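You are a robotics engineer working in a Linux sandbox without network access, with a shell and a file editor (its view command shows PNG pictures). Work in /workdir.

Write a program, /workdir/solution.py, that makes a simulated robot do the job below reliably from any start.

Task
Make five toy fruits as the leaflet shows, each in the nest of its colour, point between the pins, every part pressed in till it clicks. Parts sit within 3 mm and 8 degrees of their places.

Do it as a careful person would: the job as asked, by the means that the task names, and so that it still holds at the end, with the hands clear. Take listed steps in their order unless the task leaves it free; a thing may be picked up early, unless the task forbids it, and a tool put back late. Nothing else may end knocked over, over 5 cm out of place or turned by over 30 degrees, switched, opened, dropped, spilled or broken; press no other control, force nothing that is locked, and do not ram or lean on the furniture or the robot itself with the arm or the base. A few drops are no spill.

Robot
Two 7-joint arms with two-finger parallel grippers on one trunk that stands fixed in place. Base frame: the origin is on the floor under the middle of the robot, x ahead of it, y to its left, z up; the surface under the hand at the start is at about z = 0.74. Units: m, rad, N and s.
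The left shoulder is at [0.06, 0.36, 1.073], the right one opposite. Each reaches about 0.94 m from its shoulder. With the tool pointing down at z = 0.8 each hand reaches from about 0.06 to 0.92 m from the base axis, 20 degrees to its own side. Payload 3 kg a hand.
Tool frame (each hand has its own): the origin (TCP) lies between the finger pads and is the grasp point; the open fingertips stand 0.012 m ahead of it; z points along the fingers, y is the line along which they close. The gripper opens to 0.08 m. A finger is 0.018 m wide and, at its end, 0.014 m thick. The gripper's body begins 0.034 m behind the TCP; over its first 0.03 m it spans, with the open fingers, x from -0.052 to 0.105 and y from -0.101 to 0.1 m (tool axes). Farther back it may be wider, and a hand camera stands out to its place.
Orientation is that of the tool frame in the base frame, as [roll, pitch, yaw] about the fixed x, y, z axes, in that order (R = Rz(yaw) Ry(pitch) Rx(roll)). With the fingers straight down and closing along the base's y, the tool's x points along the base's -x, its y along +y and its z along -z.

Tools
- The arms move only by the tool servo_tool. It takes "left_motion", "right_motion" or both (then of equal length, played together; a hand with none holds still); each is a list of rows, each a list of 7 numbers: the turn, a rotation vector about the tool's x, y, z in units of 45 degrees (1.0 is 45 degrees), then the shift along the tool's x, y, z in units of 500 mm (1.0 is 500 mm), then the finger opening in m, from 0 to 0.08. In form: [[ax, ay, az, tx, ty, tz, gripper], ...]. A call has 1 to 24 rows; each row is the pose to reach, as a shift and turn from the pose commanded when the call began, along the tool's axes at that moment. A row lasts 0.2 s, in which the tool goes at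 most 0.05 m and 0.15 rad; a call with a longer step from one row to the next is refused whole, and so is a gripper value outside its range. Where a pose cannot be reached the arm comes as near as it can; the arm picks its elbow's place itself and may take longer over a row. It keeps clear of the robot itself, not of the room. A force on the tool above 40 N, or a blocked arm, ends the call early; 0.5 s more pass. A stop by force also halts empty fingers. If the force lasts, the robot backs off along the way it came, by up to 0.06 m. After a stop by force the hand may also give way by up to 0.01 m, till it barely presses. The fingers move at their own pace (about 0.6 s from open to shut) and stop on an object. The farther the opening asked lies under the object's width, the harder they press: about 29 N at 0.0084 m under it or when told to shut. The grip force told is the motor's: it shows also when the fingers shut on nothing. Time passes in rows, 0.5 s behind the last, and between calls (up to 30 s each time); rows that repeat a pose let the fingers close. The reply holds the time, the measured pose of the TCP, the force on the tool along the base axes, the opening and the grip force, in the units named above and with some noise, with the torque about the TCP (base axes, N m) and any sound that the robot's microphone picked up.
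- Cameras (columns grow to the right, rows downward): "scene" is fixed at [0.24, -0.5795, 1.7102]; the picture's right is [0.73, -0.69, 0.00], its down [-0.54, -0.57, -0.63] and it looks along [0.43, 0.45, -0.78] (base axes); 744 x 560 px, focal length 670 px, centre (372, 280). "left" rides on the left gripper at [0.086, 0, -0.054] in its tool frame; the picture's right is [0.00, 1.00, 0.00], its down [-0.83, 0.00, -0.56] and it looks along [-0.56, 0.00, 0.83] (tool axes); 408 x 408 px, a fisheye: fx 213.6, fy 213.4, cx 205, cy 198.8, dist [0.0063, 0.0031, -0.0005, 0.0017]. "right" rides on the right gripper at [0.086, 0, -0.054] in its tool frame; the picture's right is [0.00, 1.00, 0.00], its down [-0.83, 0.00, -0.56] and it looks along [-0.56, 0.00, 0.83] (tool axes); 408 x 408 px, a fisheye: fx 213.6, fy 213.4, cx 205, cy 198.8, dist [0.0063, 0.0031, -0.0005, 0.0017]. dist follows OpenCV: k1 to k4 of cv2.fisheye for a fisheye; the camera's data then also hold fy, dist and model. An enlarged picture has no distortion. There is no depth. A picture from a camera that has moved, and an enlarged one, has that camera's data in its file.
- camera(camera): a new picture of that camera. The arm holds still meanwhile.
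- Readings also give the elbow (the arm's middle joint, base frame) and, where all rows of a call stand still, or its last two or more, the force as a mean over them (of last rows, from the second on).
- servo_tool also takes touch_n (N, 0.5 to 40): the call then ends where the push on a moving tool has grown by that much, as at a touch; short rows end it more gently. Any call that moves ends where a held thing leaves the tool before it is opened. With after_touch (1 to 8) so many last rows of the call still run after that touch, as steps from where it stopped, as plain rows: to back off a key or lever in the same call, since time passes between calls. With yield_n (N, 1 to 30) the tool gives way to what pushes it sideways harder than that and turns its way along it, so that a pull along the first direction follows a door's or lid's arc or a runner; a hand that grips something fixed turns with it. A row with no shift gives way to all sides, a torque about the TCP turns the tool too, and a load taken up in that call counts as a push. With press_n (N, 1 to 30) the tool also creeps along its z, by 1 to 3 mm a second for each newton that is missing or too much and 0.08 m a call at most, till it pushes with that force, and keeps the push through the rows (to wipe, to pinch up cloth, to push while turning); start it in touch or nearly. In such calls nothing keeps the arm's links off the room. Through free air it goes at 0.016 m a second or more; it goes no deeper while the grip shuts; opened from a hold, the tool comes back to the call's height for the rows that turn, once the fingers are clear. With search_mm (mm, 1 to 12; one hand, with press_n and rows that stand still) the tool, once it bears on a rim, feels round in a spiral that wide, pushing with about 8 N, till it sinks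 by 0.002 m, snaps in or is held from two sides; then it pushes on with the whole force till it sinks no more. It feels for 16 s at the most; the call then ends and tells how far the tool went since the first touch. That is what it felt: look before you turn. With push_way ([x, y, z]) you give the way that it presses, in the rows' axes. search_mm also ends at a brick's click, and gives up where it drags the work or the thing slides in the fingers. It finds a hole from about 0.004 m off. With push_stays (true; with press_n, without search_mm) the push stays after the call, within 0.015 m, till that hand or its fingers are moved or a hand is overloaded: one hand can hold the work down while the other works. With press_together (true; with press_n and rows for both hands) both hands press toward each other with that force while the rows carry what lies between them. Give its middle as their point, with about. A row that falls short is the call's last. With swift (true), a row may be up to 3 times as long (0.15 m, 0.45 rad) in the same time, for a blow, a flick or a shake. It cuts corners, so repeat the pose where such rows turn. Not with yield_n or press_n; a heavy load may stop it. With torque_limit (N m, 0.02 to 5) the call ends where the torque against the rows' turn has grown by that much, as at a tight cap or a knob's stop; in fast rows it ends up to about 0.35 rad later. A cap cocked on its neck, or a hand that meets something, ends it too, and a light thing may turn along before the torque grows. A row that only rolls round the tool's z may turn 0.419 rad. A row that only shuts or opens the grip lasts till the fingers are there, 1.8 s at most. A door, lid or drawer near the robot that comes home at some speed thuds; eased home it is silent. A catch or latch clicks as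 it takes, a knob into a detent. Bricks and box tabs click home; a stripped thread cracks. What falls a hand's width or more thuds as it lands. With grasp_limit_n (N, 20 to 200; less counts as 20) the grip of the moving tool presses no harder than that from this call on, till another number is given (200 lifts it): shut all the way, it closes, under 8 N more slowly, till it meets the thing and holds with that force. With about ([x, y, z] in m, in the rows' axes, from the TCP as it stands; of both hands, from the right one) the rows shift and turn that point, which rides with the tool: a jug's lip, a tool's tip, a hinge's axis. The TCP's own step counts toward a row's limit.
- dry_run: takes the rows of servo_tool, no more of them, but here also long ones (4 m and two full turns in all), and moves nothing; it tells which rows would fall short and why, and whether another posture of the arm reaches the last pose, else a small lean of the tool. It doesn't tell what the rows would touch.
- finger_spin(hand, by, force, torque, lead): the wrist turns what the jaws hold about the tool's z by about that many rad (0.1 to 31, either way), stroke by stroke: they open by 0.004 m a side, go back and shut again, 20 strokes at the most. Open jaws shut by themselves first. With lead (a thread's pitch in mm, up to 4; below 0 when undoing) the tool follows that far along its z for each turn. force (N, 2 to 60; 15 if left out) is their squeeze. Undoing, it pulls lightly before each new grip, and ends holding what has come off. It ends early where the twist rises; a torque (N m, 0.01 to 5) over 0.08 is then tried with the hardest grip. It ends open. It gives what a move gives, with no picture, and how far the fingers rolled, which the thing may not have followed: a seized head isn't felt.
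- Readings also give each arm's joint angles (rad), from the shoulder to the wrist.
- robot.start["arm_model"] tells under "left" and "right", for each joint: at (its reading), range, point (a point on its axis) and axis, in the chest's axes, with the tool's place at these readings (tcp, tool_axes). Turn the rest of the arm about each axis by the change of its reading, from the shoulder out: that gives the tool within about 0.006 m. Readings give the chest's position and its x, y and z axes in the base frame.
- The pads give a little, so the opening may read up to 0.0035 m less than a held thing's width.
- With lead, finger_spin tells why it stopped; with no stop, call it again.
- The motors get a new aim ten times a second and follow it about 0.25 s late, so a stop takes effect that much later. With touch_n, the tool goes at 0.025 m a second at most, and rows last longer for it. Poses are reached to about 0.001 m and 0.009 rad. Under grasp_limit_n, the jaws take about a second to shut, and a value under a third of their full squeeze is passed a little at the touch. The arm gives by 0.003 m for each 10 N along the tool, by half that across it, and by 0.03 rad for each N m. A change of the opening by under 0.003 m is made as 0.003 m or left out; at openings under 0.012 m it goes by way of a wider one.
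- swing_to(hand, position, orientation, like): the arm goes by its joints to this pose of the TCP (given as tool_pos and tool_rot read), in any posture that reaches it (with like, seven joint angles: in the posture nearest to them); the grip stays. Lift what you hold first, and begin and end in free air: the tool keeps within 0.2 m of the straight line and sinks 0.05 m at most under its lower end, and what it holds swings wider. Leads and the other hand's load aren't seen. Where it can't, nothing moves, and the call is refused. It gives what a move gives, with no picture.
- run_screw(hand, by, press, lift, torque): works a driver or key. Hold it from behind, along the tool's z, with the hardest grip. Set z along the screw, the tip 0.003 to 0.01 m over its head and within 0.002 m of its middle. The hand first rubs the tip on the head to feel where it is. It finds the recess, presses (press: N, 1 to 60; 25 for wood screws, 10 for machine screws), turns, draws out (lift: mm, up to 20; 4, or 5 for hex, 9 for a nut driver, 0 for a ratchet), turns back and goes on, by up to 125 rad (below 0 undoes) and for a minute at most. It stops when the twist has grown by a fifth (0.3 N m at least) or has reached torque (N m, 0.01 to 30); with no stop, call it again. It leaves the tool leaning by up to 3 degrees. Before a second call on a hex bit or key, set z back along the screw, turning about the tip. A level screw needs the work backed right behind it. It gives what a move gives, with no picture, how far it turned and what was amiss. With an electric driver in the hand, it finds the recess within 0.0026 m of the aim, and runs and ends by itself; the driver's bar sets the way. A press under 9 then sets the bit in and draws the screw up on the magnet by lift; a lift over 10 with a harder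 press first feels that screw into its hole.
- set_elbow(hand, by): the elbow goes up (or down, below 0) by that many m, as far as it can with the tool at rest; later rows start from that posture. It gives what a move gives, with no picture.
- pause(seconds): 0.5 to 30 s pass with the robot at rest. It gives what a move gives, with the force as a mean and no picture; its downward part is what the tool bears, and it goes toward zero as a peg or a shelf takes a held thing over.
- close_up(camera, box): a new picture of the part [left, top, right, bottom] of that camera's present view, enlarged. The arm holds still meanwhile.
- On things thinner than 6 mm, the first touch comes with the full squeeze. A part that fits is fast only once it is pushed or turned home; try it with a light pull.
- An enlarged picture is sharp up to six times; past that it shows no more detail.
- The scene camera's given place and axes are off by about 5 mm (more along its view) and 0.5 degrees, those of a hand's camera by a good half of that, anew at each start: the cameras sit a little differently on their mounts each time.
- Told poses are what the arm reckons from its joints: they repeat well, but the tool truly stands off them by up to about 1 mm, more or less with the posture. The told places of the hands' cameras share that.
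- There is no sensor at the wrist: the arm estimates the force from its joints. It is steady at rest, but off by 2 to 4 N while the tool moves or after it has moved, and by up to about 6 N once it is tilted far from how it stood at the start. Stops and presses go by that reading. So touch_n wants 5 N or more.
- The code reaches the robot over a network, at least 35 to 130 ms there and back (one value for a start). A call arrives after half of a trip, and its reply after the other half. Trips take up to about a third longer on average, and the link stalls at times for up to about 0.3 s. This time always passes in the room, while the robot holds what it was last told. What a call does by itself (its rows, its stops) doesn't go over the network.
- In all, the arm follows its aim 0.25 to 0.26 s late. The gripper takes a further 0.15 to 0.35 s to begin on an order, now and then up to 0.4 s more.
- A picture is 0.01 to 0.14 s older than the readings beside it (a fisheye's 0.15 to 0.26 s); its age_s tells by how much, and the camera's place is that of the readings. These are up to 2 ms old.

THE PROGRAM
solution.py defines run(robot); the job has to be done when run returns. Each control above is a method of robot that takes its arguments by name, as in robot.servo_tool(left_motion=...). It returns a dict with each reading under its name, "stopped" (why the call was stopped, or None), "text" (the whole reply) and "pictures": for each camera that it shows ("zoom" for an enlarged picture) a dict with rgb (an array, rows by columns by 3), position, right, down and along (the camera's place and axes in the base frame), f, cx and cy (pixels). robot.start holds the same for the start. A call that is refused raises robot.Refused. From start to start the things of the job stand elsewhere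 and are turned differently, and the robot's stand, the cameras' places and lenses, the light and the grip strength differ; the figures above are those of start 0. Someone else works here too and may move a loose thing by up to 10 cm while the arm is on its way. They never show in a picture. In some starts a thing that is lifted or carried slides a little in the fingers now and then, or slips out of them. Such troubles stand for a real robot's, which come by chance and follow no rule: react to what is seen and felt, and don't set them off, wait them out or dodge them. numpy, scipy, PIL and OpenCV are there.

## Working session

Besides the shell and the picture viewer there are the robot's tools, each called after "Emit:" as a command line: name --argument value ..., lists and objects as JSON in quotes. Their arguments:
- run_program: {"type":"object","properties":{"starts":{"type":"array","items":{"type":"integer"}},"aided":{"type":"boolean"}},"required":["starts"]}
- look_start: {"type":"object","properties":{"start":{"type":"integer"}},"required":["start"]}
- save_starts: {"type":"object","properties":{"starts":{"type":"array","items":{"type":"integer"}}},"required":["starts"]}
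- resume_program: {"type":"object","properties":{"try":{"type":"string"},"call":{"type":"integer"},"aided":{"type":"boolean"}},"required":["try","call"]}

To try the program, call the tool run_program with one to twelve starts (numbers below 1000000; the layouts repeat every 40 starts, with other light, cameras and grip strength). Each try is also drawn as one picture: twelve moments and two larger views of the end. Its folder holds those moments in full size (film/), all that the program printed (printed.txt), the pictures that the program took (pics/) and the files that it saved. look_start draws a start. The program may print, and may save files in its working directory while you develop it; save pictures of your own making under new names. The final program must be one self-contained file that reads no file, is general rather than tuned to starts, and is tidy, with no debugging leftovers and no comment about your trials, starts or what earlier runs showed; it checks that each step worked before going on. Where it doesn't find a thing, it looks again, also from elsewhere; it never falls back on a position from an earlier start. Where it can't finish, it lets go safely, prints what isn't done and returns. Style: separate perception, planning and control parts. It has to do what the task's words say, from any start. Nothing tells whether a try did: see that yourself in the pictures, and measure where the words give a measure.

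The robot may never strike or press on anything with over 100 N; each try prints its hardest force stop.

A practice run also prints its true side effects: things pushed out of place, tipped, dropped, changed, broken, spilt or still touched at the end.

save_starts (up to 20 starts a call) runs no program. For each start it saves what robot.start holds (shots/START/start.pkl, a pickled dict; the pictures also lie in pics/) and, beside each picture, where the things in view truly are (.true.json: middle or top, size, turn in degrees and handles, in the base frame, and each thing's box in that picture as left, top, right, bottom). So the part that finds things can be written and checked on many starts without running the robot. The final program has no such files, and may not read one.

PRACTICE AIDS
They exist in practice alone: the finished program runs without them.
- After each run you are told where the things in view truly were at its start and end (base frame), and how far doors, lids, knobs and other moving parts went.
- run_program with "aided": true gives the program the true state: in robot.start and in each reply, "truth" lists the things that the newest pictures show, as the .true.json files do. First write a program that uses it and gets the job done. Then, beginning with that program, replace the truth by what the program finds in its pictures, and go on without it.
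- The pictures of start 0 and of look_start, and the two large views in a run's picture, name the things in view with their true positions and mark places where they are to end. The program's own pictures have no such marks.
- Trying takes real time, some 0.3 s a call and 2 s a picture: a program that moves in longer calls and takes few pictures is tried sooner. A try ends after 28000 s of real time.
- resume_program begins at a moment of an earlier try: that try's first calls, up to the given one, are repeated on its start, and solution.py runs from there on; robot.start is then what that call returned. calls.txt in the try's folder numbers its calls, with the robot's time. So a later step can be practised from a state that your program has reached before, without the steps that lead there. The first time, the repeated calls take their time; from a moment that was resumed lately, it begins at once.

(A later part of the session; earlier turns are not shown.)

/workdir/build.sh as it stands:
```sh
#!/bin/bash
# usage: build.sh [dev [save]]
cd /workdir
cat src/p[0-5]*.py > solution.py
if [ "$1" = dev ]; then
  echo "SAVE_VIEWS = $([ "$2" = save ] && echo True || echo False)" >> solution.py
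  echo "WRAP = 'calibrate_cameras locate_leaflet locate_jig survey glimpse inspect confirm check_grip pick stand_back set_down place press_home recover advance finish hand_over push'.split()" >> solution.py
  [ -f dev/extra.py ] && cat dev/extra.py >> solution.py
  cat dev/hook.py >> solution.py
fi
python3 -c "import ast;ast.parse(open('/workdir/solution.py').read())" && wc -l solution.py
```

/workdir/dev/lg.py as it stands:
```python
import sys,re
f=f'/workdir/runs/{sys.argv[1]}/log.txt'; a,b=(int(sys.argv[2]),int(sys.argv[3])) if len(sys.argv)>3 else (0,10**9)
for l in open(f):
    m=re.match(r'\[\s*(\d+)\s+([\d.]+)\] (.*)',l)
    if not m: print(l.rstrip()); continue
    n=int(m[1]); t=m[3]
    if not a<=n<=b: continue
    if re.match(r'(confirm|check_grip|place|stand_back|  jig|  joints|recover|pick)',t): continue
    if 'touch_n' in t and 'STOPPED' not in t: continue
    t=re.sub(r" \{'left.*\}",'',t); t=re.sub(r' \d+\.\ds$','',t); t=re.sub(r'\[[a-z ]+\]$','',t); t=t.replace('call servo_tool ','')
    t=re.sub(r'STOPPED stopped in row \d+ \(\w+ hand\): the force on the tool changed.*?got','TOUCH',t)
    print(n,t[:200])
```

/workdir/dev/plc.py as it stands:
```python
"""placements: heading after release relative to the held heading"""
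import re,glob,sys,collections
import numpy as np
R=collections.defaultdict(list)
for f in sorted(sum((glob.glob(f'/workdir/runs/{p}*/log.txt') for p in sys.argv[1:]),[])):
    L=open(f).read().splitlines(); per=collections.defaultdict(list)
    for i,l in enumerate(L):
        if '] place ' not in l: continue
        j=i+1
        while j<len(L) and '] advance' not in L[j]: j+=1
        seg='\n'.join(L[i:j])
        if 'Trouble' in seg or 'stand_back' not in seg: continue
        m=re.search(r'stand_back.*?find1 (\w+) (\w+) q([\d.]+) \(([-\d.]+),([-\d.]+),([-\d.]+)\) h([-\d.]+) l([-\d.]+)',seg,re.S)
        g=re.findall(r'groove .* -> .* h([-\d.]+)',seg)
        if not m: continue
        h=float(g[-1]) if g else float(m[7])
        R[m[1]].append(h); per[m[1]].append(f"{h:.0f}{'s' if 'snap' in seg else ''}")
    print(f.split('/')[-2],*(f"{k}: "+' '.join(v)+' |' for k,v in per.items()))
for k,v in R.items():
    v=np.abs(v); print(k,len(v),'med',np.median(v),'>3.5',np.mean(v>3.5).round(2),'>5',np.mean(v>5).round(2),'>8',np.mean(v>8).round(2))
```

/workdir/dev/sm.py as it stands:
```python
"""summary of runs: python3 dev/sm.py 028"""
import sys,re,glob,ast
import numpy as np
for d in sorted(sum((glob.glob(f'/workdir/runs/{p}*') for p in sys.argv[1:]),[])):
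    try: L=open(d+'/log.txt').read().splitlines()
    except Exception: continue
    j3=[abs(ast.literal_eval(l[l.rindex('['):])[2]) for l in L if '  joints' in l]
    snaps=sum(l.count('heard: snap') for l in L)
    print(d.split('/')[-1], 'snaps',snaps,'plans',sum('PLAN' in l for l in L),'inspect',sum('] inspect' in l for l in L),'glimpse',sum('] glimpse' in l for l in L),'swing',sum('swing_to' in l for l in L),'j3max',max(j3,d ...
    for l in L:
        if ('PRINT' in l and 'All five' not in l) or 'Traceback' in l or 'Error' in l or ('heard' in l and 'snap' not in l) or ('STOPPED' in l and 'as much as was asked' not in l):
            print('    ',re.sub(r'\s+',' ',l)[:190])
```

```bash
cd /workdir; python3 dev/lg.py 082_start164 245 345 | cut -c1-200; python3 dev/lg.py 082_start164 413 470 | cut -c1-200
```

```text
247   grip d[0.1 0.7 5.7] r[174.1 -33.7 -15.7] 0.0325
251   find1 back green q0.69 (636.4,-260.2,812.1) h0.1 l0.1 ERR [-2.   0.8  6.1] yaw -0.9 
251   find1 back green q0.72 (637.2,-260.1,812.5) h0.1 l2.2 ERR [-1.2  0.9  6.5] yaw -0.9 
251   held q0.69 d[-2.4  1.6 -1.7] r[-0.  0. -0.]
251 PRINT Trouble: the green back shell has shifted in the fingers
252    call pause {'seconds': 1.5}  [] [0.8, 1.3, 1.6] [0.64, -0.2614, 0.8194] 0.0325
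252 set_down right
254    {'touch_n': 6} TOUCH [] [-1.2, 0.3, 3.0] [0.5314, 0.0169, 0.7613] 0.0325
258   find1 back green q0.74 (530.4,17.2,755.6) h0.5 l0.3 ERR [1.  0.3 7.6] yaw -0.5 
258 advance back green
258 PLAN green back shell at (530.4,17.2,755.6) h0.5 l0.3: right DEEP_HOLD az0 p0  -> seat cost 0 risk 0
262   find1 back green q0.95 (530.0,17.5,755.8) h1.1 l0.5 ERR [0.6 0.6 7.9] yaw 0.1 
269   grip d[-0.1 -0.4  6.3] r[  -0.4 -179.9    0.2] 0.0325
272   find1 back green q0.69 (631.5,-257.9,813.6) h-0.1 l0.3 ERR [1.1 0.  7.6] yaw -8.1 
272   find1 back green q0.93 (631.5,-258.0,813.7) h6.9 l0.5 ERR [1.  0.4 7.7] yaw -1.1 
272   held q0.93 d[ 1.4  0.4 -0. ] r[-0.1  0.2  7. ]
272   slide d[ 1.4  0.4 -0. ] r[-0.1  0.2  7. ] 0.0325
281    {'press_n': 16}  ['heard: snap'] [-2.1, -0.1, 15.6] [0.6733, -0.2577, 0.7765] 0.0325
286   find1 back green q0.82 (675.8,-258.0,769.0) h0.9 l1.1 ERR [1.4 0.  7. ] yaw -0.1 
286 advance sprig yellow
286 PLAN sprig at (782.2,-101.3,757.7) h-8.5 l6.0: right LEAF_HOLD az0 p10  -> seat cost 10 risk 2
288   find1 sprig leaf q1.00 (781.9,-100.7,757.7) h-8.3 l6.2 ERR [-0.7  0.3 -0.4] yaw 0.7 
289   find1 sprig leaf q0.95 (780.5,-164.2,757.0) h0.6 l6.2 ERR [-0.1 -0.2 -1. ] yaw 0.6 
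296   grip d[-10.1   0.1   1.4] r[ -0.2 170.3   0.3] 0.0381
298   seat yellow q0.97 (674.4,-72.0,769.6) h-0.0 l0.0 -> (675.2,-71.7,769.5) h0.1 l0.1 ERR [0.8 0.3 7.4] yaw 0.1 
299   find1 sprig leaf q0.90 (694.0,-71.8,823.3) h0.0 l0.2 ERR [ 0.4  0.2 -0.7] yaw 0.0 
299   find1 sprig leaf q0.89 (693.6,-71.7,823.7) h-0.3 l1.3 ERR [-0.   0.3 -0.3] yaw -0.3 
299   held q0.90 d[ 0.2 -0.2 -0.3] r[ 0.  0. -0.]
299   slide d[ 0.2 -0.2 -0.3] r[ 0.  0. -0.] 0.0381
311   find1 sprig leaf q0.89 (655.0,-71.6,771.9) h-0.2 l0.2 ERR [-0.6  0.5 -0.1] yaw -0.2 
311 advance sprig yellow
311 press_home sprig yellow
313   find1 sprig leaf q0.93 (655.1,-71.6,771.7) h-0.3 l0.6 ERR [-0.5  0.4 -0.3] yaw -0.3 
318    {'press_n': 16}  ['heard: snap'] [-7.0, -3.9, 17.3] [0.6598, -0.0709, 0.7854] 0.0
320 advance sprig red
320 PLAN sprig at (780.5,-164.2,757.0) h0.6 l6.2: right LEAF_HOLD az0 p10  -> seat cost 10 risk 2
323   find1 sprig leaf q1.00 (780.3,-163.8,758.1) h0.4 l5.9 ERR [-0.3  0.2  0. ] yaw 0.4 
324   find1 sprig leaf q0.91 (778.7,-226.6,757.9) h6.8 l6.6 ERR [ 0.1  0.3 -0.2] yaw 0.8 
329   grip d[-10.2  -0.3   2.1] r[ -0.2 170.   -0.6] 0.0381
331   seat red q0.97 (674.6,-133.9,769.5) h-0.3 l0.0 -> (675.3,-134.1,769.3) h-0.1 l0.1 ERR [ 0.9 -0.1  7.3] yaw -0.1 
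332   find1 sprig leaf q0.83 (693.7,-133.6,822.1) h-0.1 l0.2 ERR [ 0.1  0.4 -0.9] yaw 0.9 
332   find1 sprig leaf q0.91 (693.3,-133.7,822.4) h-0.7 l1.1 ERR [-0.3  0.3 -0.6] yaw 0.3 
332   held q0.91 d[-0.1 -0.   0.1] r[-0.2  1.1 -0.5]
332   slide d[-0.1 -0.   0.1] r[-0.2  1.1 -0.5] 0.0381
344   find1 sprig leaf q0.45 (661.5,-135.5,756.9) h-0.4 l2.3 ERR [ 3.9 -0.5 -8. ] yaw -5.4 
344 advance sprig red
413   find3 sprig leaf q0.22 (635.8,-143.7,760.2) h-108.2 l44.7 ERR [-11.    8.8   6.4] yaw -115.2 
413 advance sprig red
415 survey 
415 glimpse   
425   find1 face red q0.93 (561.1,-349.5,759.5) h-14.2 l2.6 ERR [ 0.6 -0.4 -8.7] yaw -0.2 
426   find1 face yellow q0.96 (664.5,-430.1,760.8) h11.2 l0.9 ERR [ 0.1  0.5 -7.2] yaw 0.2 
427   find1 face green q0.93 (603.4,-440.2,760.8) h-8.9 l1.7 ERR [-0.1  0.2 -7.3] yaw 0.1 
428   find1 sprig leaf q0.63 (644.1,-154.4,756.9) h-173.0 l12.9 ERR [-2.4 -2.3  2.7] yaw 180.0 
429   find1 sprig leaf q0.88 (777.8,-287.9,757.5) h-4.7 l5.8 ERR [ 1.2  0.2 -0.5] yaw 0.3 
430   find1 sprig leaf q0.87 (779.5,-227.1,757.6) h6.2 l6.2 ERR [ 0.9 -0.2 -0.4] yaw 0.2 
431   find1 face purple q0.94 (546.3,-413.5,758.3) h-73.9 l0.4 ERR [ 0.3 -0.9 -9.8] yaw 0.1 
431 glimpse   
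441   find1 sprig leaf q0.57 (642.7,-145.6,759.4) h-171.8 l13.0 ERR [-3.8  6.5  5.3] yaw -178.8 
441 inspect sprig 
448   find3 sprig leaf q0.79 (646.1,-152.1,754.1) h-172.7 l173.7 ERR [-0.3 -0.  -0. ] yaw -179.7 
448 PLAN sprig at (646.1,-152.1,754.1) h-172.7 l173.7: right STALK_HOLD az0 p-150  -> other hand cost 163 risk 39
454   find1 sprig leaf q0.94 (645.9,-151.8,754.3) h-172.5 l173.5 ERR [-0.5  0.3  0.3] yaw -179.5 
459   grip d[-7.   9.  11.2] r[ 23.8 -23.3 -87.8] 0.0065
459 hand_over right
462   SWING right (500.1,-162.3,1000.4) h-179.9 l179.6 [0.846, -0.115, -0.422, 2.389, -0.065, 0.852, 0.469] -> (500.0,-162.0,1000.0) h-165.0 l89.1
463    swing [0.131, 0.304, -0.171, 2.269, 1.358, 1.778, -0.997] [0.232, -0.352, 1.3498]
463    call swing_to {'hand': 'right', 'position': [0.5, -0.1620054, 1.0], 'orientation': [1.5558203376573174, -0.03287839754561084, -2.8795325951420785], 'like': [0, 0.3, 0, 2.3, 1.7, 1.5, -0.8]}  []
465   SWING left (500.3,162.4,1000.6) h-179.8 l179.9 [0.314, -0.103, 0.108, 2.384, 0.016, 0.859, 0.414] -> (500.0,162.0,1000.0) h-0.0 l89.5
466    swing [0.475, 0.344, -0.532, 2.264, 1.415, 1.878, 0.565] [0.2341, 0.3182, 1.3459]
466    call swing_to {'hand': 'left', 'position': [0.5, 0.1619946, 1.0], 'orientation': [1.3089969389957463, -1.53588974175501, 6.661338147750939e-16], 'like': [0, 0.3, 0, 2.3, 1.7, 1.5, -0.8]}  [] [1
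468   find1 sprig leaf q0.67 (529.1,0.2,921.0) h176.9 l90.5 ERR [ 0.1  0.2 -0.4] yaw 102.9 
468   find1 sprig leaf q0.86 (529.1,0.2,920.9) h118.8 l87.5 ERR [ 0.1  0.2 -0.5] yaw 44.8 
468   held q0.86 d[-1.  -0.8  0.3] r[ 1.  -3.1  0.3]
```

```bash
cd /workdir; ./build.sh dev
```

```text
2110 solution.py
```

Emit:
run_program --starts '[160,168,169,170,172,173,174,175,176,177,178,179]'

```text
start 160: the program ran to its end; ended at 1205 s after 757 calls; force stops 0; side effects: none; picture: runs/083_start160/film.png
truly, at the start (base frame, m): orange back shell middle [0.614, 0.143, 0.752], turned -50.0 degrees; dark leaf sprig middle [0.813, -0.034, 0.758], turned -76.0 degrees; orange face shell middle [0.836, -0.474, 0.768], turned -118.0 degrees; yellow back shell middle [0.747, 0.11, 0.752], turned -90.0 degrees; dark leaf sprig middle [0.823, -0.094, 0.758], turned -87.0 degrees; yellow face shell middle [0.895, -0.51, 0.768], turned -63.0 degrees; red back shell middle [0.633, 0.086, 0.752], turned -5.0 degrees; dark leaf sprig middle [0.834, -0.156, 0.758], turned -78.0 degrees; red face shell middle [0.774, -0.461, 0.768], turned -88.0 degrees; purple back shell middle [0.719, 0.169, 0.752], turned 85.0 degrees; dark leaf sprig middle [0.844, -0.218, 0.758], turned -72.0 degrees; purple face shell middle [0.775, -0.529, 0.768], turned -148.0 degrees; green back shell middle [0.68, 0.123, 0.752], turned -135.0 degrees; dark leaf sprig middle [0.854, -0.278, 0.758], turned -83.0 degrees; green face shell middle [0.839, -0.537, 0.768], turned -83.0 degrees; sprig rest middle [0.833, -0.156, 0.748], turned -80.0 degrees
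truly, at the end (base frame, m): orange back shell middle [0.728, -0.06, 0.762], turned -90.0 degrees; dark leaf sprig middle [0.705, -0.06, 0.771], turned -89.0 degrees; orange face shell middle [0.728, -0.06, 0.78], turned -90.0 degrees; yellow back shell middle [0.728, -0.122, 0.762], turned -90.0 degrees; dark leaf sprig middle [0.705, -0.122, 0.771], turned -91.0 degrees; yellow face shell middle [0.728, -0.122, 0.78], turned -90.0 degrees; red back shell middle [0.728, -0.184, 0.762], turned -90.0 degrees; dark leaf sprig middle [0.705, -0.184, 0.771], turned -91.0 degrees; red face shell middle [0.728, -0.184, 0.78], turned -91.0 degrees; purple back shell middle [0.728, -0.246, 0.762], turned -90.0 degrees; dark leaf sprig middle [0.705, -0.246, 0.771], turned -88.0 degrees; purple face shell middle [0.728, -0.246, 0.78], turned -91.0 degrees; green back shell middle [0.728, -0.308, 0.762], turned -87.0 degrees; dark leaf sprig middle [0.705, -0.309, 0.771], turned -88.0 degrees; green face shell middle [0.728, -0.308, 0.78], turned -88.0 degrees; blender jug middle [0.665, 0.7, 0.776], turned -90.0 degrees
Trouble: the orange back shell has shifted in the fingers
Trouble: the orange back shell slipped out of the fingers
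Trouble: the yellow face shell has shifted in the fingers
All five fruits are made.
calls 757 time 1205.4 elbow -0.4922 560

start 168: the program ran to its end; ended at 858 s after 552 calls; force stops 0; side effects: none; picture: runs/083_start168/film.png
truly, at the start (base frame, m): orange back shell middle [0.578, 0.181, 0.752], turned -52.0 degrees; dark leaf sprig middle [0.747, -0.056, 0.758], turned -86.0 degrees; orange face shell middle [0.655, -0.436, 0.768], turned -122.0 degrees; yellow back shell middle [0.71, 0.144, 0.752], turned -92.0 degrees; dark leaf sprig middle [0.748, -0.116, 0.758], turned -97.0 degrees; yellow face shell middle [0.711, -0.476, 0.768], turned -67.0 degrees; red back shell middle [0.596, 0.123, 0.752], turned -7.0 degrees; dark leaf sprig middle [0.748, -0.18, 0.758], turned -88.0 degrees; red face shell middle [0.593, -0.419, 0.768], turned -92.0 degrees; purple back shell middle [0.684, 0.204, 0.752], turned 83.0 degrees; dark leaf sprig middle [0.749, -0.242, 0.758], turned -82.0 degrees; purple face shell middle [0.589, -0.486, 0.768], turned -152.0 degrees; green back shell middle [0.643, 0.159, 0.752], turned -137.0 degrees; dark leaf sprig middle [0.749, -0.303, 0.758], turned -93.0 degrees; green face shell middle [0.653, -0.499, 0.768], turned -87.0 degrees; sprig rest middle [0.748, -0.179, 0.748], turned -90.0 degrees
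truly, at the end (base frame, m): orange back shell middle [0.628, -0.01, 0.762], turned -90.0 degrees; dark leaf sprig middle [0.605, -0.01, 0.771], turned -87.0 degrees; orange face shell middle [0.628, -0.01, 0.78], turned -89.0 degrees; yellow back shell middle [0.628, -0.072, 0.762], turned -90.0 degrees; dark leaf sprig middle [0.605, -0.072, 0.771], turned -90.0 degrees; yellow face shell middle [0.628, -0.072, 0.78], turned -89.0 degrees; red back shell middle [0.628, -0.134, 0.762], turned -90.0 degrees; dark leaf sprig middle [0.605, -0.134, 0.771], turned -90.0 degrees; red face shell middle [0.628, -0.134, 0.78], turned -90.0 degrees; purple back shell middle [0.628, -0.196, 0.762], turned -89.0 degrees; dark leaf sprig middle [0.605, -0.196, 0.771], turned -90.0 degrees; purple face shell middle [0.628, -0.196, 0.78], turned -92.0 degrees; green back shell middle [0.628, -0.258, 0.762], turned -90.0 degrees; dark leaf sprig middle [0.605, -0.258, 0.771], turned -90.0 degrees; green face shell middle [0.628, -0.258, 0.78], turned -90.0 degrees; peg board middle [0.644, -0.463, 0.756], turned -102.0 degrees
Trouble: the sprig has shifted in the fingers
All five fruits are made.
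calls 552 time 858.0 elbow -0.4351 216

start 169: the program ran to its end; ended at 876 s after 562 calls; force stops 0; side effects: none; picture: runs/083_start169/film.png
truly, at the start (base frame, m): orange back shell middle [0.587, 0.171, 0.752], turned -32.0 degrees; dark leaf sprig middle [0.864, -0.053, 0.758], turned -86.0 degrees; orange face shell middle [0.706, -0.389, 0.768], turned -106.0 degrees; yellow back shell middle [0.724, 0.182, 0.752], turned -72.0 degrees; dark leaf sprig middle [0.864, -0.113, 0.758], turned -97.0 degrees; yellow face shell middle [0.771, -0.412, 0.768], turned -51.0 degrees; red back shell middle [0.624, 0.123, 0.752], turned 13.0 degrees; dark leaf sprig middle [0.864, -0.176, 0.758], turned -88.0 degrees; red face shell middle [0.642, -0.39, 0.768], turned -76.0 degrees; purple back shell middle [0.679, 0.228, 0.752], turned 103.0 degrees; dark leaf sprig middle [0.864, -0.239, 0.758], turned -82.0 degrees; purple face shell middle [0.658, -0.456, 0.768], turned -136.0 degrees; green back shell middle [0.656, 0.173, 0.752], turned -117.0 degrees; dark leaf sprig middle [0.864, -0.3, 0.758], turned -93.0 degrees; green face shell middle [0.723, -0.45, 0.768], turned -71.0 degrees; small steel tray middle [0.651, 0.173, 0.747], turned 33.0 degrees
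truly, at the end (base frame, m): orange back shell middle [0.728, -0.01, 0.762], turned -89.0 degrees; dark leaf sprig middle [0.705, -0.01, 0.771], turned -90.0 degrees; orange face shell middle [0.728, -0.01, 0.78], turned -89.0 degrees; yellow back shell middle [0.728, -0.072, 0.762], turned -90.0 degrees; dark leaf sprig middle [0.705, -0.072, 0.771], turned -89.0 degrees; yellow face shell middle [0.728, -0.072, 0.78], turned -91.0 degrees; red back shell middle [0.728, -0.134, 0.762], turned -90.0 degrees; dark leaf sprig middle [0.705, -0.134, 0.771], turned -92.0 degrees; red face shell middle [0.728, -0.134, 0.78], turned -90.0 degrees; purple back shell middle [0.728, -0.196, 0.762], turned -90.0 degrees; dark leaf sprig middle [0.705, -0.196, 0.771], turned -90.0 degrees; purple face shell middle [0.728, -0.196, 0.779], turned -90.0 degrees; green back shell middle [0.728, -0.258, 0.762], turned -90.0 degrees; dark leaf sprig middle [0.705, -0.258, 0.771], turned -90.0 degrees; green face shell middle [0.728, -0.258, 0.78], turned -90.0 degrees; peg board middle [0.703, -0.418, 0.756], turned -86.0 degrees
All five fruits are made.
calls 562 time 876.1 elbow -0.4301 241

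start 170: the program ran to its end; ended at 968 s after 604 calls; force stops 0; side effects: none; picture: runs/083_start170/film.png
truly, at the start (base frame, m): orange back shell middle [0.748, 0.264, 0.752], turned -96.0 degrees; dark leaf sprig middle [0.832, 0.031, 0.758], turned -84.0 degrees; orange face shell middle [0.643, -0.37, 0.768], turned -121.0 degrees; yellow back shell middle [0.818, 0.146, 0.752], turned -136.0 degrees; dark leaf sprig middle [0.834, -0.03, 0.758], turned -95.0 degrees; yellow face shell middle [0.7, -0.409, 0.768], turned -66.0 degrees; red back shell middle [0.721, 0.21, 0.752], turned -51.0 degrees; dark leaf sprig middle [0.836, -0.093, 0.758], turned -86.0 degrees; red face shell middle [0.581, -0.354, 0.768], turned -91.0 degrees; purple back shell middle [0.84, 0.207, 0.752], turned 39.0 degrees; dark leaf sprig middle [0.838, -0.156, 0.758], turned -80.0 degrees; purple face shell middle [0.579, -0.422, 0.768], turned -151.0 degrees; green back shell middle [0.78, 0.203, 0.752], turned 179.0 degrees; dark leaf sprig middle [0.839, -0.216, 0.758], turned -91.0 degrees; green face shell middle [0.643, -0.434, 0.768], turned -86.0 degrees
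truly, at the end (base frame, m): orange back shell middle [0.728, 0.04, 0.762], turned -90.0 degrees; dark leaf sprig middle [0.705, 0.04, 0.771], turned -90.0 degrees; orange face shell middle [0.728, 0.04, 0.78], turned -90.0 degrees; yellow back shell middle [0.728, -0.022, 0.762], turned -89.0 degrees; dark leaf sprig middle [0.705, -0.022, 0.771], turned -90.0 degrees; yellow face shell middle [0.728, -0.022, 0.78], turned -90.0 degrees; red back shell middle [0.728, -0.084, 0.762], turned -90.0 degrees; dark leaf sprig middle [0.705, -0.084, 0.771], turned -90.0 degrees; red face shell middle [0.728, -0.084, 0.78], turned -90.0 degrees; purple back shell middle [0.728, -0.146, 0.762], turned -90.0 degrees; dark leaf sprig middle [0.705, -0.146, 0.771], turned -90.0 degrees; purple face shell middle [0.728, -0.146, 0.78], turned -90.0 degrees; green back shell middle [0.728, -0.208, 0.762], turned -90.0 degrees; dark leaf sprig middle [0.705, -0.208, 0.771], turned -89.0 degrees; green face shell middle [0.728, -0.208, 0.779], turned -90.0 degrees; peg board middle [0.633, -0.398, 0.756], turned -101.0 degrees
Trouble: the sprig has shifted in the fingers
All five fruits are made.
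calls 604 time 968.4 elbow -0.42 86

start 172: the program ran to its end; ended at 821 s after 527 calls; force stops 0; side effects: none; picture: runs/083_start172/film.png
truly, at the start (base frame, m): orange back shell middle [0.716, 0.326, 0.752], turned -79.0 degrees; dark leaf sprig middle [0.813, 0.052, 0.758], turned -93.0 degrees; orange face shell middle [0.59, -0.334, 0.768], turned -89.0 degrees; yellow back shell middle [0.817, 0.233, 0.752], turned -119.0 degrees; dark leaf sprig middle [0.806, -0.008, 0.758], turned -104.0 degrees; yellow face shell middle [0.659, -0.337, 0.768], turned -34.0 degrees; red back shell middle [0.706, 0.267, 0.752], turned -34.0 degrees; dark leaf sprig middle [0.798, -0.071, 0.758], turned -95.0 degrees; red face shell middle [0.529, -0.354, 0.768], turned -59.0 degrees; purple back shell middle [0.821, 0.298, 0.752], turned 56.0 degrees; dark leaf sprig middle [0.791, -0.134, 0.758], turned -89.0 degrees; purple face shell middle [0.563, -0.412, 0.768], turned -119.0 degrees; green back shell middle [0.765, 0.277, 0.752], turned -164.0 degrees; dark leaf sprig middle [0.784, -0.194, 0.758], turned -100.0 degrees; green face shell middle [0.623, -0.388, 0.768], turned -54.0 degrees; sprig rest middle [0.798, -0.071, 0.748], turned -97.0 degrees
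truly, at the end (base frame, m): orange back shell middle [0.678, 0.09, 0.762], turned -90.0 degrees; dark leaf sprig middle [0.655, 0.09, 0.771], turned -90.0 degrees; orange face shell middle [0.678, 0.09, 0.78], turned -89.0 degrees; yellow back shell middle [0.678, 0.028, 0.762], turned -90.0 degrees; dark leaf sprig middle [0.655, 0.028, 0.771], turned -90.0 degrees; yellow face shell middle [0.678, 0.028, 0.78], turned -89.0 degrees; red back shell middle [0.678, -0.034, 0.762], turned -90.0 degrees; dark leaf sprig middle [0.655, -0.034, 0.771], turned -90.0 degrees; red face shell middle [0.678, -0.034, 0.78], turned -91.0 degrees; purple back shell middle [0.678, -0.096, 0.762], turned -90.0 degrees; dark leaf sprig middle [0.655, -0.096, 0.771], turned -91.0 degrees; purple face shell middle [0.678, -0.096, 0.78], turned -90.0 degrees; green back shell middle [0.678, -0.158, 0.762], turned -90.0 degrees; dark leaf sprig middle [0.655, -0.158, 0.771], turned -89.0 degrees; green face shell middle [0.678, -0.158, 0.78], turned -90.0 degrees; peg board middle [0.595, -0.363, 0.756], turned -69.0 degrees
All five fruits are made.
calls 527 time 820.6 elbow -0.4161 158

start 173: the program ran to its end; ended at 813 s after 526 calls; force stops 0; side effects: none; picture: runs/083_start173/film.png
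truly, at the start (base frame, m): orange back shell middle [0.612, 0.117, 0.752], turned -42.0 degrees; dark leaf sprig middle [0.845, -0.081, 0.758], turned -88.0 degrees; orange face shell middle [0.701, -0.487, 0.768], turned -90.0 degrees; yellow back shell middle [0.749, 0.102, 0.752], turned -82.0 degrees; dark leaf sprig middle [0.842, -0.141, 0.758], turned -99.0 degrees; yellow face shell middle [0.77, -0.49, 0.768], turned -35.0 degrees; red back shell middle [0.64, 0.063, 0.752], turned 3.0 degrees; dark leaf sprig middle [0.84, -0.204, 0.758], turned -90.0 degrees; red face shell middle [0.64, -0.505, 0.768], turned -60.0 degrees; purple back shell middle [0.713, 0.157, 0.752], turned 93.0 degrees; dark leaf sprig middle [0.837, -0.267, 0.758], turned -84.0 degrees; purple face shell middle [0.673, -0.564, 0.768], turned -120.0 degrees; green back shell middle [0.68, 0.106, 0.752], turned -127.0 degrees; dark leaf sprig middle [0.834, -0.328, 0.758], turned -95.0 degrees; green face shell middle [0.734, -0.541, 0.768], turned -55.0 degrees; sprig rest middle [0.84, -0.204, 0.748], turned -92.0 degrees
truly, at the end (base frame, m): orange back shell middle [0.678, -0.06, 0.762], turned -90.0 degrees; dark leaf sprig middle [0.655, -0.06, 0.771], turned -91.0 degrees; orange face shell middle [0.678, -0.06, 0.78], turned -89.0 degrees; yellow back shell middle [0.678, -0.122, 0.762], turned -89.0 degrees; dark leaf sprig middle [0.655, -0.122, 0.771], turned -91.0 degrees; yellow face shell middle [0.678, -0.122, 0.78], turned -90.0 degrees; dark leaf sprig middle [0.655, -0.184, 0.771], turned -91.0 degrees; red face shell middle [0.678, -0.184, 0.78], turned -91.0 degrees; purple back shell middle [0.678, -0.246, 0.762], turned -90.0 degrees; dark leaf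 sprig middle [0.655, -0.246, 0.771], turned -90.0 degrees; purple face shell middle [0.678, -0.246, 0.78], turned -90.0 degrees; green back shell middle [0.678, -0.308, 0.762], turned -90.0 degrees; dark leaf sprig middle [0.655, -0.308, 0.771], turned -90.0 degrees; green face shell middle [0.678, -0.308, 0.78], turned -90.0 degrees; peg board middle [0.706, -0.516, 0.756], turned -70.0 degrees; blender jug middle [0.615, 0.7, 0.776], turned -90.0 degrees
All five fruits are made.
calls 526 time 813.1 elbow -0.414 526

start 174: the program ran to its end; ended at 846 s after 541 calls; force stops 0; side effects: none; picture: runs/083_start174/film.png
truly, at the start (base frame, m): orange back shell middle [0.624, 0.119, 0.752], turned -48.0 degrees; dark leaf sprig middle [0.894, -0.107, 0.758], turned -105.0 degrees; orange face shell middle [0.738, -0.489, 0.768], turned -137.0 degrees; yellow back shell middle [0.758, 0.092, 0.752], turned -88.0 degrees; dark leaf sprig middle [0.874, -0.164, 0.758], turned -116.0 degrees; yellow face shell middle [0.782, -0.542, 0.768], turned -82.0 degrees; red back shell middle [0.646, 0.063, 0.752], turned -3.0 degrees; dark leaf sprig middle [0.854, -0.224, 0.758], turned -107.0 degrees; red face shell middle [0.682, -0.457, 0.768], turned -107.0 degrees; purple back shell middle [0.728, 0.149, 0.752], turned 87.0 degrees; dark leaf sprig middle [0.834, -0.284, 0.758], turned -101.0 degrees; purple face shell middle [0.662, -0.521, 0.768], turned -167.0 degrees; green back shell middle [0.69, 0.102, 0.752], turned -133.0 degrees; dark leaf sprig middle [0.815, -0.341, 0.758], turned -112.0 degrees; green face shell middle [0.72, -0.55, 0.768], turned -102.0 degrees; sprig rest middle [0.854, -0.224, 0.748], turned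 -109.0 degrees
truly, at the end (base frame, m): orange back shell middle [0.728, -0.06, 0.762], turned -90.0 degrees; dark leaf sprig middle [0.705, -0.06, 0.771], turned -90.0 degrees; orange face shell middle [0.728, -0.06, 0.78], turned -90.0 degrees; yellow back shell middle [0.728, -0.122, 0.762], turned -90.0 degrees; dark leaf sprig middle [0.705, -0.122, 0.771], turned -90.0 degrees; yellow face shell middle [0.728, -0.122, 0.78], turned -90.0 degrees; red back shell middle [0.728, -0.184, 0.762], turned -91.0 degrees; dark leaf sprig middle [0.705, -0.184, 0.771], turned -92.0 degrees; red face shell middle [0.728, -0.184, 0.78], turned -90.0 degrees; purple back shell middle [0.728, -0.246, 0.762], turned -90.0 degrees; dark leaf sprig middle [0.705, -0.246, 0.771], turned -88.0 degrees; purple face shell middle [0.728, -0.246, 0.78], turned -90.0 degrees; green back shell middle [0.728, -0.308, 0.762], turned -90.0 degrees; dark leaf sprig middle [0.705, -0.308, 0.771], turned -89.0 degrees; green face shell middle [0.728, -0.308, 0.78], turned -89.0 degrees; peg board middle [0.72, -0.512, 0.756], turned -117.0 degrees
All five fruits are made.
calls 541 time 845.9 elbow -0.4152 433

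start 175: the program ran to its end; ended at 889 s after 554 calls; force stops 0; side effects: none; picture: runs/083_start175/film.png
truly, at the start (base frame, m): orange back shell middle [0.747, 0.171, 0.752], turned -95.0 degrees; dark leaf sprig middle [0.822, -0.097, 0.758], turned -91.0 degrees; orange face shell middle [0.621, -0.462, 0.768], turned -92.0 degrees; yellow back shell middle [0.817, 0.053, 0.752], turned -135.0 degrees; dark leaf sprig middle [0.816, -0.158, 0.758], turned -102.0 degrees; yellow face shell middle [0.69, -0.468, 0.768], turned -37.0 degrees; red back shell middle [0.72, 0.117, 0.752], turned -50.0 degrees; dark leaf sprig middle [0.811, -0.221, 0.758], turned -93.0 degrees; red face shell middle [0.559, -0.479, 0.768], turned -62.0 degrees; purple back shell middle [0.839, 0.114, 0.752], turned 40.0 degrees; dark leaf sprig middle [0.805, -0.283, 0.758], turned -87.0 degrees; purple face shell middle [0.591, -0.539, 0.768], turned -122.0 degrees; green back shell middle [0.779, 0.11, 0.752], turned 180.0 degrees; dark leaf sprig middle [0.8, -0.343, 0.758], turned -98.0 degrees; green face shell middle [0.652, -0.517, 0.768], turned -57.0 degrees; sprig rest middle [0.811, -0.22, 0.748], turned -95.0 degrees
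truly, at the end (base frame, m): orange back shell middle [0.678, -0.06, 0.762], turned -90.0 degrees; dark leaf sprig middle [0.655, -0.06, 0.771], turned -90.0 degrees; orange face shell middle [0.678, -0.06, 0.78], turned -90.0 degrees; yellow back shell middle [0.678, -0.122, 0.762], turned -86.0 degrees; dark leaf sprig middle [0.655, -0.123, 0.771], turned -87.0 degrees; yellow face shell middle [0.678, -0.122, 0.78], turned -88.0 degrees; red back shell middle [0.678, -0.184, 0.762], turned -90.0 degrees; dark leaf sprig middle [0.655, -0.184, 0.771], turned -89.0 degrees; red face shell middle [0.678, -0.184, 0.78], turned -90.0 degrees; purple back shell middle [0.678, -0.246, 0.762], turned -90.0 degrees; dark leaf sprig middle [0.655, -0.246, 0.771], turned -89.0 degrees; purple face shell middle [0.678, -0.246, 0.78], turned -90.0 degrees; green back shell middle [0.678, -0.308, 0.762], turned -90.0 degrees; dark leaf sprig middle [0.655, -0.308, 0.771], turned -87.0 degrees; green face shell middle [0.678, -0.308, 0.78], turned -90.0 degrees; peg board middle [0.625, -0.491, 0.756], turned -72.0 degrees
All five fruits are made.
calls 554 time 889.2 elbow -0.4371 534

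start 176: the program ran to its end; ended at 841 s after 526 calls; force stops 0; side effects: none; picture: runs/083_start176/film.png
truly, at the start (base frame, m): orange back shell middle [0.656, 0.139, 0.752], turned -83.0 degrees; dark leaf sprig middle [0.728, -0.068, 0.758], turned -84.0 degrees; orange face shell middle [0.554, -0.456, 0.768], turned -108.0 degrees; yellow back shell middle [0.75, 0.038, 0.752], turned -123.0 degrees; dark leaf sprig middle [0.73, -0.128, 0.758], turned -95.0 degrees; yellow face shell middle [0.619, -0.481, 0.768], turned -53.0 degrees; red back shell middle [0.641, 0.08, 0.752], turned -38.0 degrees; dark leaf sprig middle [0.733, -0.192, 0.758], turned -86.0 degrees; red face shell middle [0.49, -0.455, 0.768], turned -78.0 degrees; purple back shell middle [0.758, 0.103, 0.752], turned 52.0 degrees; dark leaf sprig middle [0.735, -0.254, 0.758], turned -80.0 degrees; purple face shell middle [0.503, -0.521, 0.768], turned -138.0 degrees; green back shell middle [0.701, 0.086, 0.752], turned -168.0 degrees; dark leaf sprig middle [0.738, -0.315, 0.758], turned -91.0 degrees; green face shell middle [0.568, -0.518, 0.768], turned -73.0 degrees; small steel tray middle [0.698, 0.09, 0.747], turned -18.0 degrees
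truly, at the end (base frame, m): orange back shell middle [0.628, -0.06, 0.762], turned -90.0 degrees; dark leaf sprig middle [0.605, -0.06, 0.771], turned -90.0 degrees; orange face shell middle [0.628, -0.06, 0.78], turned -90.0 degrees; yellow back shell middle [0.628, -0.122, 0.762], turned -90.0 degrees; dark leaf sprig middle [0.605, -0.122, 0.771], turned -89.0 degrees; yellow face shell middle [0.628, -0.122, 0.78], turned -90.0 degrees; red back shell middle [0.628, -0.184, 0.762], turned -90.0 degrees; dark leaf sprig middle [0.605, -0.184, 0.771], turned -90.0 degrees; red face shell middle [0.628, -0.184, 0.78], turned -91.0 degrees; purple back shell middle [0.628, -0.246, 0.762], turned -90.0 degrees; dark leaf sprig middle [0.605, -0.246, 0.771], turned -91.0 degrees; purple face shell middle [0.628, -0.246, 0.78], turned -90.0 degrees; green back shell middle [0.628, -0.308, 0.762], turned -90.0 degrees; dark leaf sprig middle [0.605, -0.308, 0.771], turned -90.0 degrees; green face shell middle [0.628, -0.308, 0.78], turned -89.0 degrees; peg board middle [0.55, -0.485, 0.756], turned -88.0 degrees
All five fruits are made.
calls 526 time 841.2 elbow -0.4282 280

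start 177: the program ran to its end; ended at 933 s after 619 calls; force stops 0; side effects: none; picture: runs/083_start177/film.png
truly, at the start (base frame, m): orange back shell middle [0.682, 0.073, 0.752], turned -62.0 degrees; dark leaf sprig middle [0.78, -0.108, 0.758], turned -86.0 degrees; orange face shell middle [0.555, -0.454, 0.768], turned -131.0 degrees; yellow back shell middle [0.805, 0.013, 0.752], turned -102.0 degrees; dark leaf sprig middle [0.781, -0.169, 0.758], turned -97.0 degrees; yellow face shell middle [0.605, -0.502, 0.768], turned -76.0 degrees; red back shell middle [0.689, 0.013, 0.752], turned -17.0 degrees; dark leaf sprig middle [0.781, -0.232, 0.758], turned -88.0 degrees; red face shell middle [0.497, -0.427, 0.768], turned -101.0 degrees; purple back shell middle [0.79, 0.076, 0.752], turned 73.0 degrees; dark leaf sprig middle [0.782, -0.295, 0.758], turned -82.0 degrees; purple face shell middle [0.483, -0.494, 0.768], turned -161.0 degrees; green back shell middle [0.742, 0.04, 0.752], turned -147.0 degrees; dark leaf sprig middle [0.782, -0.355, 0.758], turned -93.0 degrees; green face shell middle [0.544, -0.516, 0.768], turned -96.0 degrees; sprig rest middle [0.781, -0.232, 0.748], turned -90.0 degrees
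truly, at the end (base frame, m): orange back shell middle [0.628, -0.11, 0.762], turned -90.0 degrees; dark leaf sprig middle [0.605, -0.11, 0.771], turned -89.0 degrees; orange face shell middle [0.628, -0.11, 0.78], turned -91.0 degrees; yellow back shell middle [0.628, -0.172, 0.762], turned -90.0 degrees; dark leaf sprig middle [0.605, -0.172, 0.771], turned -91.0 degrees; yellow face shell middle [0.628, -0.172, 0.78], turned -90.0 degrees; dark leaf sprig middle [0.605, -0.234, 0.771], turned -88.0 degrees; red face shell middle [0.628, -0.234, 0.78], turned -90.0 degrees; purple back shell middle [0.628, -0.296, 0.762], turned -89.0 degrees; dark leaf sprig middle [0.605, -0.296, 0.771], turned -90.0 degrees; purple face shell middle [0.628, -0.296, 0.78], turned -89.0 degrees; green back shell middle [0.628, -0.358, 0.762], turned -91.0 degrees; dark leaf sprig middle [0.605, -0.358, 0.771], turned -92.0 degrees; green face shell middle [0.628, -0.358, 0.78], turned -90.0 degrees; peg board middle [0.54, -0.479, 0.756], turned -111.0 degrees; blender jug middle [0.565, 0.65, 0.776], turned -90.0 degrees
All five fruits are made.
calls 619 time 932.6 elbow -0.3959 180

start 178: the program ran to its end; ended at 855 s after 525 calls; force stops 0; side effects: none; picture: runs/083_start178/film.png
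truly, at the start (base frame, m): orange back shell middle [0.493, 0.231, 0.752], turned -30.0 degrees; dark leaf sprig middle [0.745, 0.089, 0.758], turned -86.0 degrees; orange face shell middle [0.649, -0.315, 0.768], turned -141.0 degrees; yellow back shell middle [0.629, 0.245, 0.752], turned -70.0 degrees; dark leaf sprig middle [0.745, 0.029, 0.758], turned -97.0 degrees; yellow face shell middle [0.689, -0.371, 0.768], turned -86.0 degrees; red back shell middle [0.531, 0.183, 0.752], turned 15.0 degrees; dark leaf sprig middle [0.745, -0.034, 0.758], turned -88.0 degrees; red face shell middle [0.597, -0.279, 0.768], turned -111.0 degrees; purple back shell middle [0.583, 0.29, 0.752], turned 105.0 degrees; dark leaf sprig middle [0.745, -0.097, 0.758], turned -82.0 degrees; purple face shell middle [0.571, -0.341, 0.768], turned -171.0 degrees; green back shell middle [0.562, 0.235, 0.752], turned -115.0 degrees; dark leaf sprig middle [0.745, -0.158, 0.758], turned -93.0 degrees; green face shell middle [0.627, -0.374, 0.768], turned -106.0 degrees; sprig rest middle [0.745, -0.034, 0.748], turned -90.0 degrees
truly, at the end (base frame, m): orange back shell middle [0.628, 0.09, 0.762], turned -89.0 degrees; dark leaf sprig middle [0.605, 0.09, 0.771], turned -89.0 degrees; orange face shell middle [0.628, 0.09, 0.78], turned -89.0 degrees; yellow back shell middle [0.628, 0.028, 0.762], turned -90.0 degrees; dark leaf sprig middle [0.605, 0.028, 0.771], turned -89.0 degrees; yellow face shell middle [0.628, 0.028, 0.78], turned -90.0 degrees; red back shell middle [0.628, -0.034, 0.762], turned -90.0 degrees; dark leaf sprig middle [0.605, -0.034, 0.771], turned -89.0 degrees; red face shell middle [0.628, -0.034, 0.78], turned -90.0 degrees; purple back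 shell middle [0.628, -0.096, 0.762], turned -90.0 degrees; dark leaf sprig middle [0.605, -0.096, 0.771], turned -90.0 degrees; purple face shell middle [0.628, -0.096, 0.78], turned -90.0 degrees; green back shell middle [0.628, -0.158, 0.762], turned -90.0 degrees; dark leaf sprig middle [0.605, -0.158, 0.771], turned -89.0 degrees; green face shell middle [0.628, -0.158, 0.78], turned -89.0 degrees; peg board middle [0.63, -0.337, 0.756], turned -121.0 degrees
All five fruits are made.
calls 525 time 854.7 elbow -0.4372 243

start 179: the program ran to its end; ended at 840 s after 573 calls; force stops 0; side effects: none; picture: runs/083_start179/film.png
truly, at the start (base frame, m): orange back shell middle [0.548, 0.132, 0.752], turned -65.0 degrees; dark leaf sprig middle [0.78, -0.037, 0.758], turned -85.0 degrees; orange face shell middle [0.74, -0.427, 0.768], turned -116.0 degrees; yellow back shell middle [0.669, 0.067, 0.752], turned -105.0 degrees; dark leaf sprig middle [0.781, -0.097, 0.758], turned -96.0 degrees; yellow face shell middle [0.8, -0.461, 0.768], turned -61.0 degrees; red back shell middle [0.553, 0.072, 0.752], turned -20.0 degrees; dark leaf sprig middle [0.782, -0.161, 0.758], turned -87.0 degrees; red face shell middle [0.677, -0.416, 0.768], turned -86.0 degrees; purple back shell middle [0.657, 0.131, 0.752], turned 70.0 degrees; dark leaf sprig middle [0.783, -0.224, 0.758], turned -81.0 degrees; purple face shell middle [0.68, -0.484, 0.768], turned -146.0 degrees; green back shell middle [0.607, 0.097, 0.752], turned -150.0 degrees; dark leaf sprig middle [0.784, -0.284, 0.758], turned -92.0 degrees; green face shell middle [0.745, -0.49, 0.768], turned -81.0 degrees; small steel tray middle [0.604, 0.099, 0.747], turned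 0.0 degrees
truly, at the end (base frame, m): orange back shell middle [0.628, -0.06, 0.762], turned -90.0 degrees; dark leaf sprig middle [0.605, -0.06, 0.771], turned -89.0 degrees; orange face shell middle [0.628, -0.06, 0.78], turned -90.0 degrees; yellow back shell middle [0.628, -0.122, 0.762], turned -90.0 degrees; dark leaf sprig middle [0.605, -0.122, 0.771], turned -91.0 degrees; yellow face shell middle [0.628, -0.122, 0.78], turned -90.0 degrees; red back shell middle [0.628, -0.184, 0.762], turned -90.0 degrees; dark leaf sprig middle [0.605, -0.184, 0.771], turned -89.0 degrees; red face shell middle [0.628, -0.184, 0.78], turned -90.0 degrees; purple back shell middle [0.628, -0.246, 0.762], turned -90.0 degrees; dark leaf sprig middle [0.605, -0.246, 0.771], turned -90.0 degrees; purple face shell middle [0.628, -0.246, 0.78], turned -87.0 degrees; green back shell middle [0.628, -0.308, 0.762], turned -90.0 degrees; dark leaf sprig middle [0.605, -0.308, 0.771], turned -88.0 degrees; green face shell middle [0.628, -0.308, 0.78], turned -90.0 degrees; blender jug middle [0.565, 0.7, 0.776], turned -90.0 degrees
All five fruits are made.
calls 573 time 839.9 elbow -0.4099 47
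```

```bash
cd /workdir; python3 dev/sm.py 083; python3 dev/plc.py 083 | tail -16
```

```text
083_start160 snaps 15 plans 22 inspect 5 glimpse 7 swing 1 j3max 0.548 [ 757 1205.4] END cpu 101.842190983
     [ 93 123.3] PRINT Trouble: the orange back shell has shifted in the fingers
     [ 109 153.2] call servo_tool {} STOPPED stopped in row 7 (right hand): the held thing left the tool; the commanded pose is now the measured one ['heard: thud'] [-2.1, -0.5, -0.8] [0.6719, -0
     [ 109 153.2] PRINT Trouble: the orange back shell slipped out of the fingers
     [ 612 956.8] PRINT Trouble: the yellow face shell has shifted in the fingers
083_start168 snaps 15 plans 16 inspect 0 glimpse 2 swing 1 j3max 0.475 [ 552  858.0] END cpu 48.121982383
     [ 355 540.6] PRINT Trouble: the sprig has shifted in the fingers
083_start169 snaps 15 plans 17 inspect 1 glimpse 3 swing 0 j3max 0.436 [ 562  876.1] END cpu 58.524859411
083_start170 snaps 15 plans 18 inspect 2 glimpse 3 swing 0 j3max 0.527 [ 604  968.4] END cpu 66.157760577
     [ 344 562.4] PRINT Trouble: the sprig has shifted in the fingers
083_start172 snaps 15 plans 15 inspect 1 glimpse 2 swing 0 j3max 0.52 [ 527  820.6] END cpu 55.278380365
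083_start173 snaps 15 plans 15 inspect 0 glimpse 3 swing 0 j3max 0.401 [ 526  813.1] END cpu 47.049802854
083_start174 snaps 15 plans 15 inspect 0 glimpse 3 swing 0 j3max 0.414 [ 541  845.9] END cpu 47.30608516
083_start175 snaps 15 plans 17 inspect 0 glimpse 2 swing 0 j3max 0.361 [ 554  889.2] END cpu 49.063683825
083_start176 snaps 15 plans 16 inspect 0 glimpse 2 swing 0 j3max 0.562 [ 526  841.2] END cpu 47.936764237
083_start177 snaps 15 plans 19 inspect 0 glimpse 2 swing 0 j3max 0.456 [ 619  932.6] END cpu 53.466569726
083_start178 snaps 15 plans 15 inspect 2 glimpse 2 swing 1 j3max 0.859 [ 525  854.7] END cpu 63.394213937
083_start179 snaps 15 plans 17 inspect 0 glimpse 2 swing 0 j3max 0.405 [ 573  839.9] END cpu 48.454738794
083_start160 back: -0s 6 -0s -0s -0s 3s | sprig: 1 -1 -1 3 2 | face: -0s 26 -0s -1 -1 2s |
083_start168 back: 1s 1s -0s 1s 1s | sprig: 3 0 0 0 -0 | face: 0s 1s -0 -2 -0s |
083_start169 back: 1s 0s -0s -1s -0s | sprig: -0 1 -2 -0 0 | face: 1s -1s -0s -0s -1s |
083_start170 back: 0s 1s 0s -0s 0s | sprig: 1 1 -0 -0 1 | face: 0s 0s 0s -0 0s |
083_start172 back: 1s 0s -0s 0s 1s | sprig: 0 -0 1 -1 1 | face: 0s 1 -1s 0s 0s |
083_start173 back: 0s 1s -0s -0s 0s | sprig: -1 -1 -0 0 0 | face: 1 0s -1s -0s 0s |
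083_start174 back: 0s 0s -1s 0s 0s | sprig: 0 -0 -2 2 1 | face: -0s -0s -0s -1 0s |
083_start175 back: 0s 5s 0s -0s -0s | sprig: 1 3 1 1 3 | face: -0s 2s -0s -1 -0s |
083_start176 back: -0s 0s -0s 0s -0s | sprig: -0 1 -1 -1 0 | face: -1s -0 -1s -1s -0s |
083_start177 back: -0s 6 -0s -0s 0s -1s | sprig: 4 2 -1 -7 8 2 -0 -2 | face: -0s -0s 0 1 -0s |
083_start178 back: 1s 1s -0s 0s 0s | sprig: 1 1 1 -1 1 | face: 0s 0s 0 -1s 1s |
083_start179 back: 0s -0s -0s -0s 0s | sprig: 2 -1 -5 1 -4 0 2 | face: -1s -0s -0 3 0s |
back 62 med 0.35 >3.5 0.05 >5 0.03 >8 0.0
sprig 65 med 0.7 >3.5 0.08 >5 0.05 >8 0.0
face 61 med 0.4 >3.5 0.02 >5 0.02 >8 0.02
```

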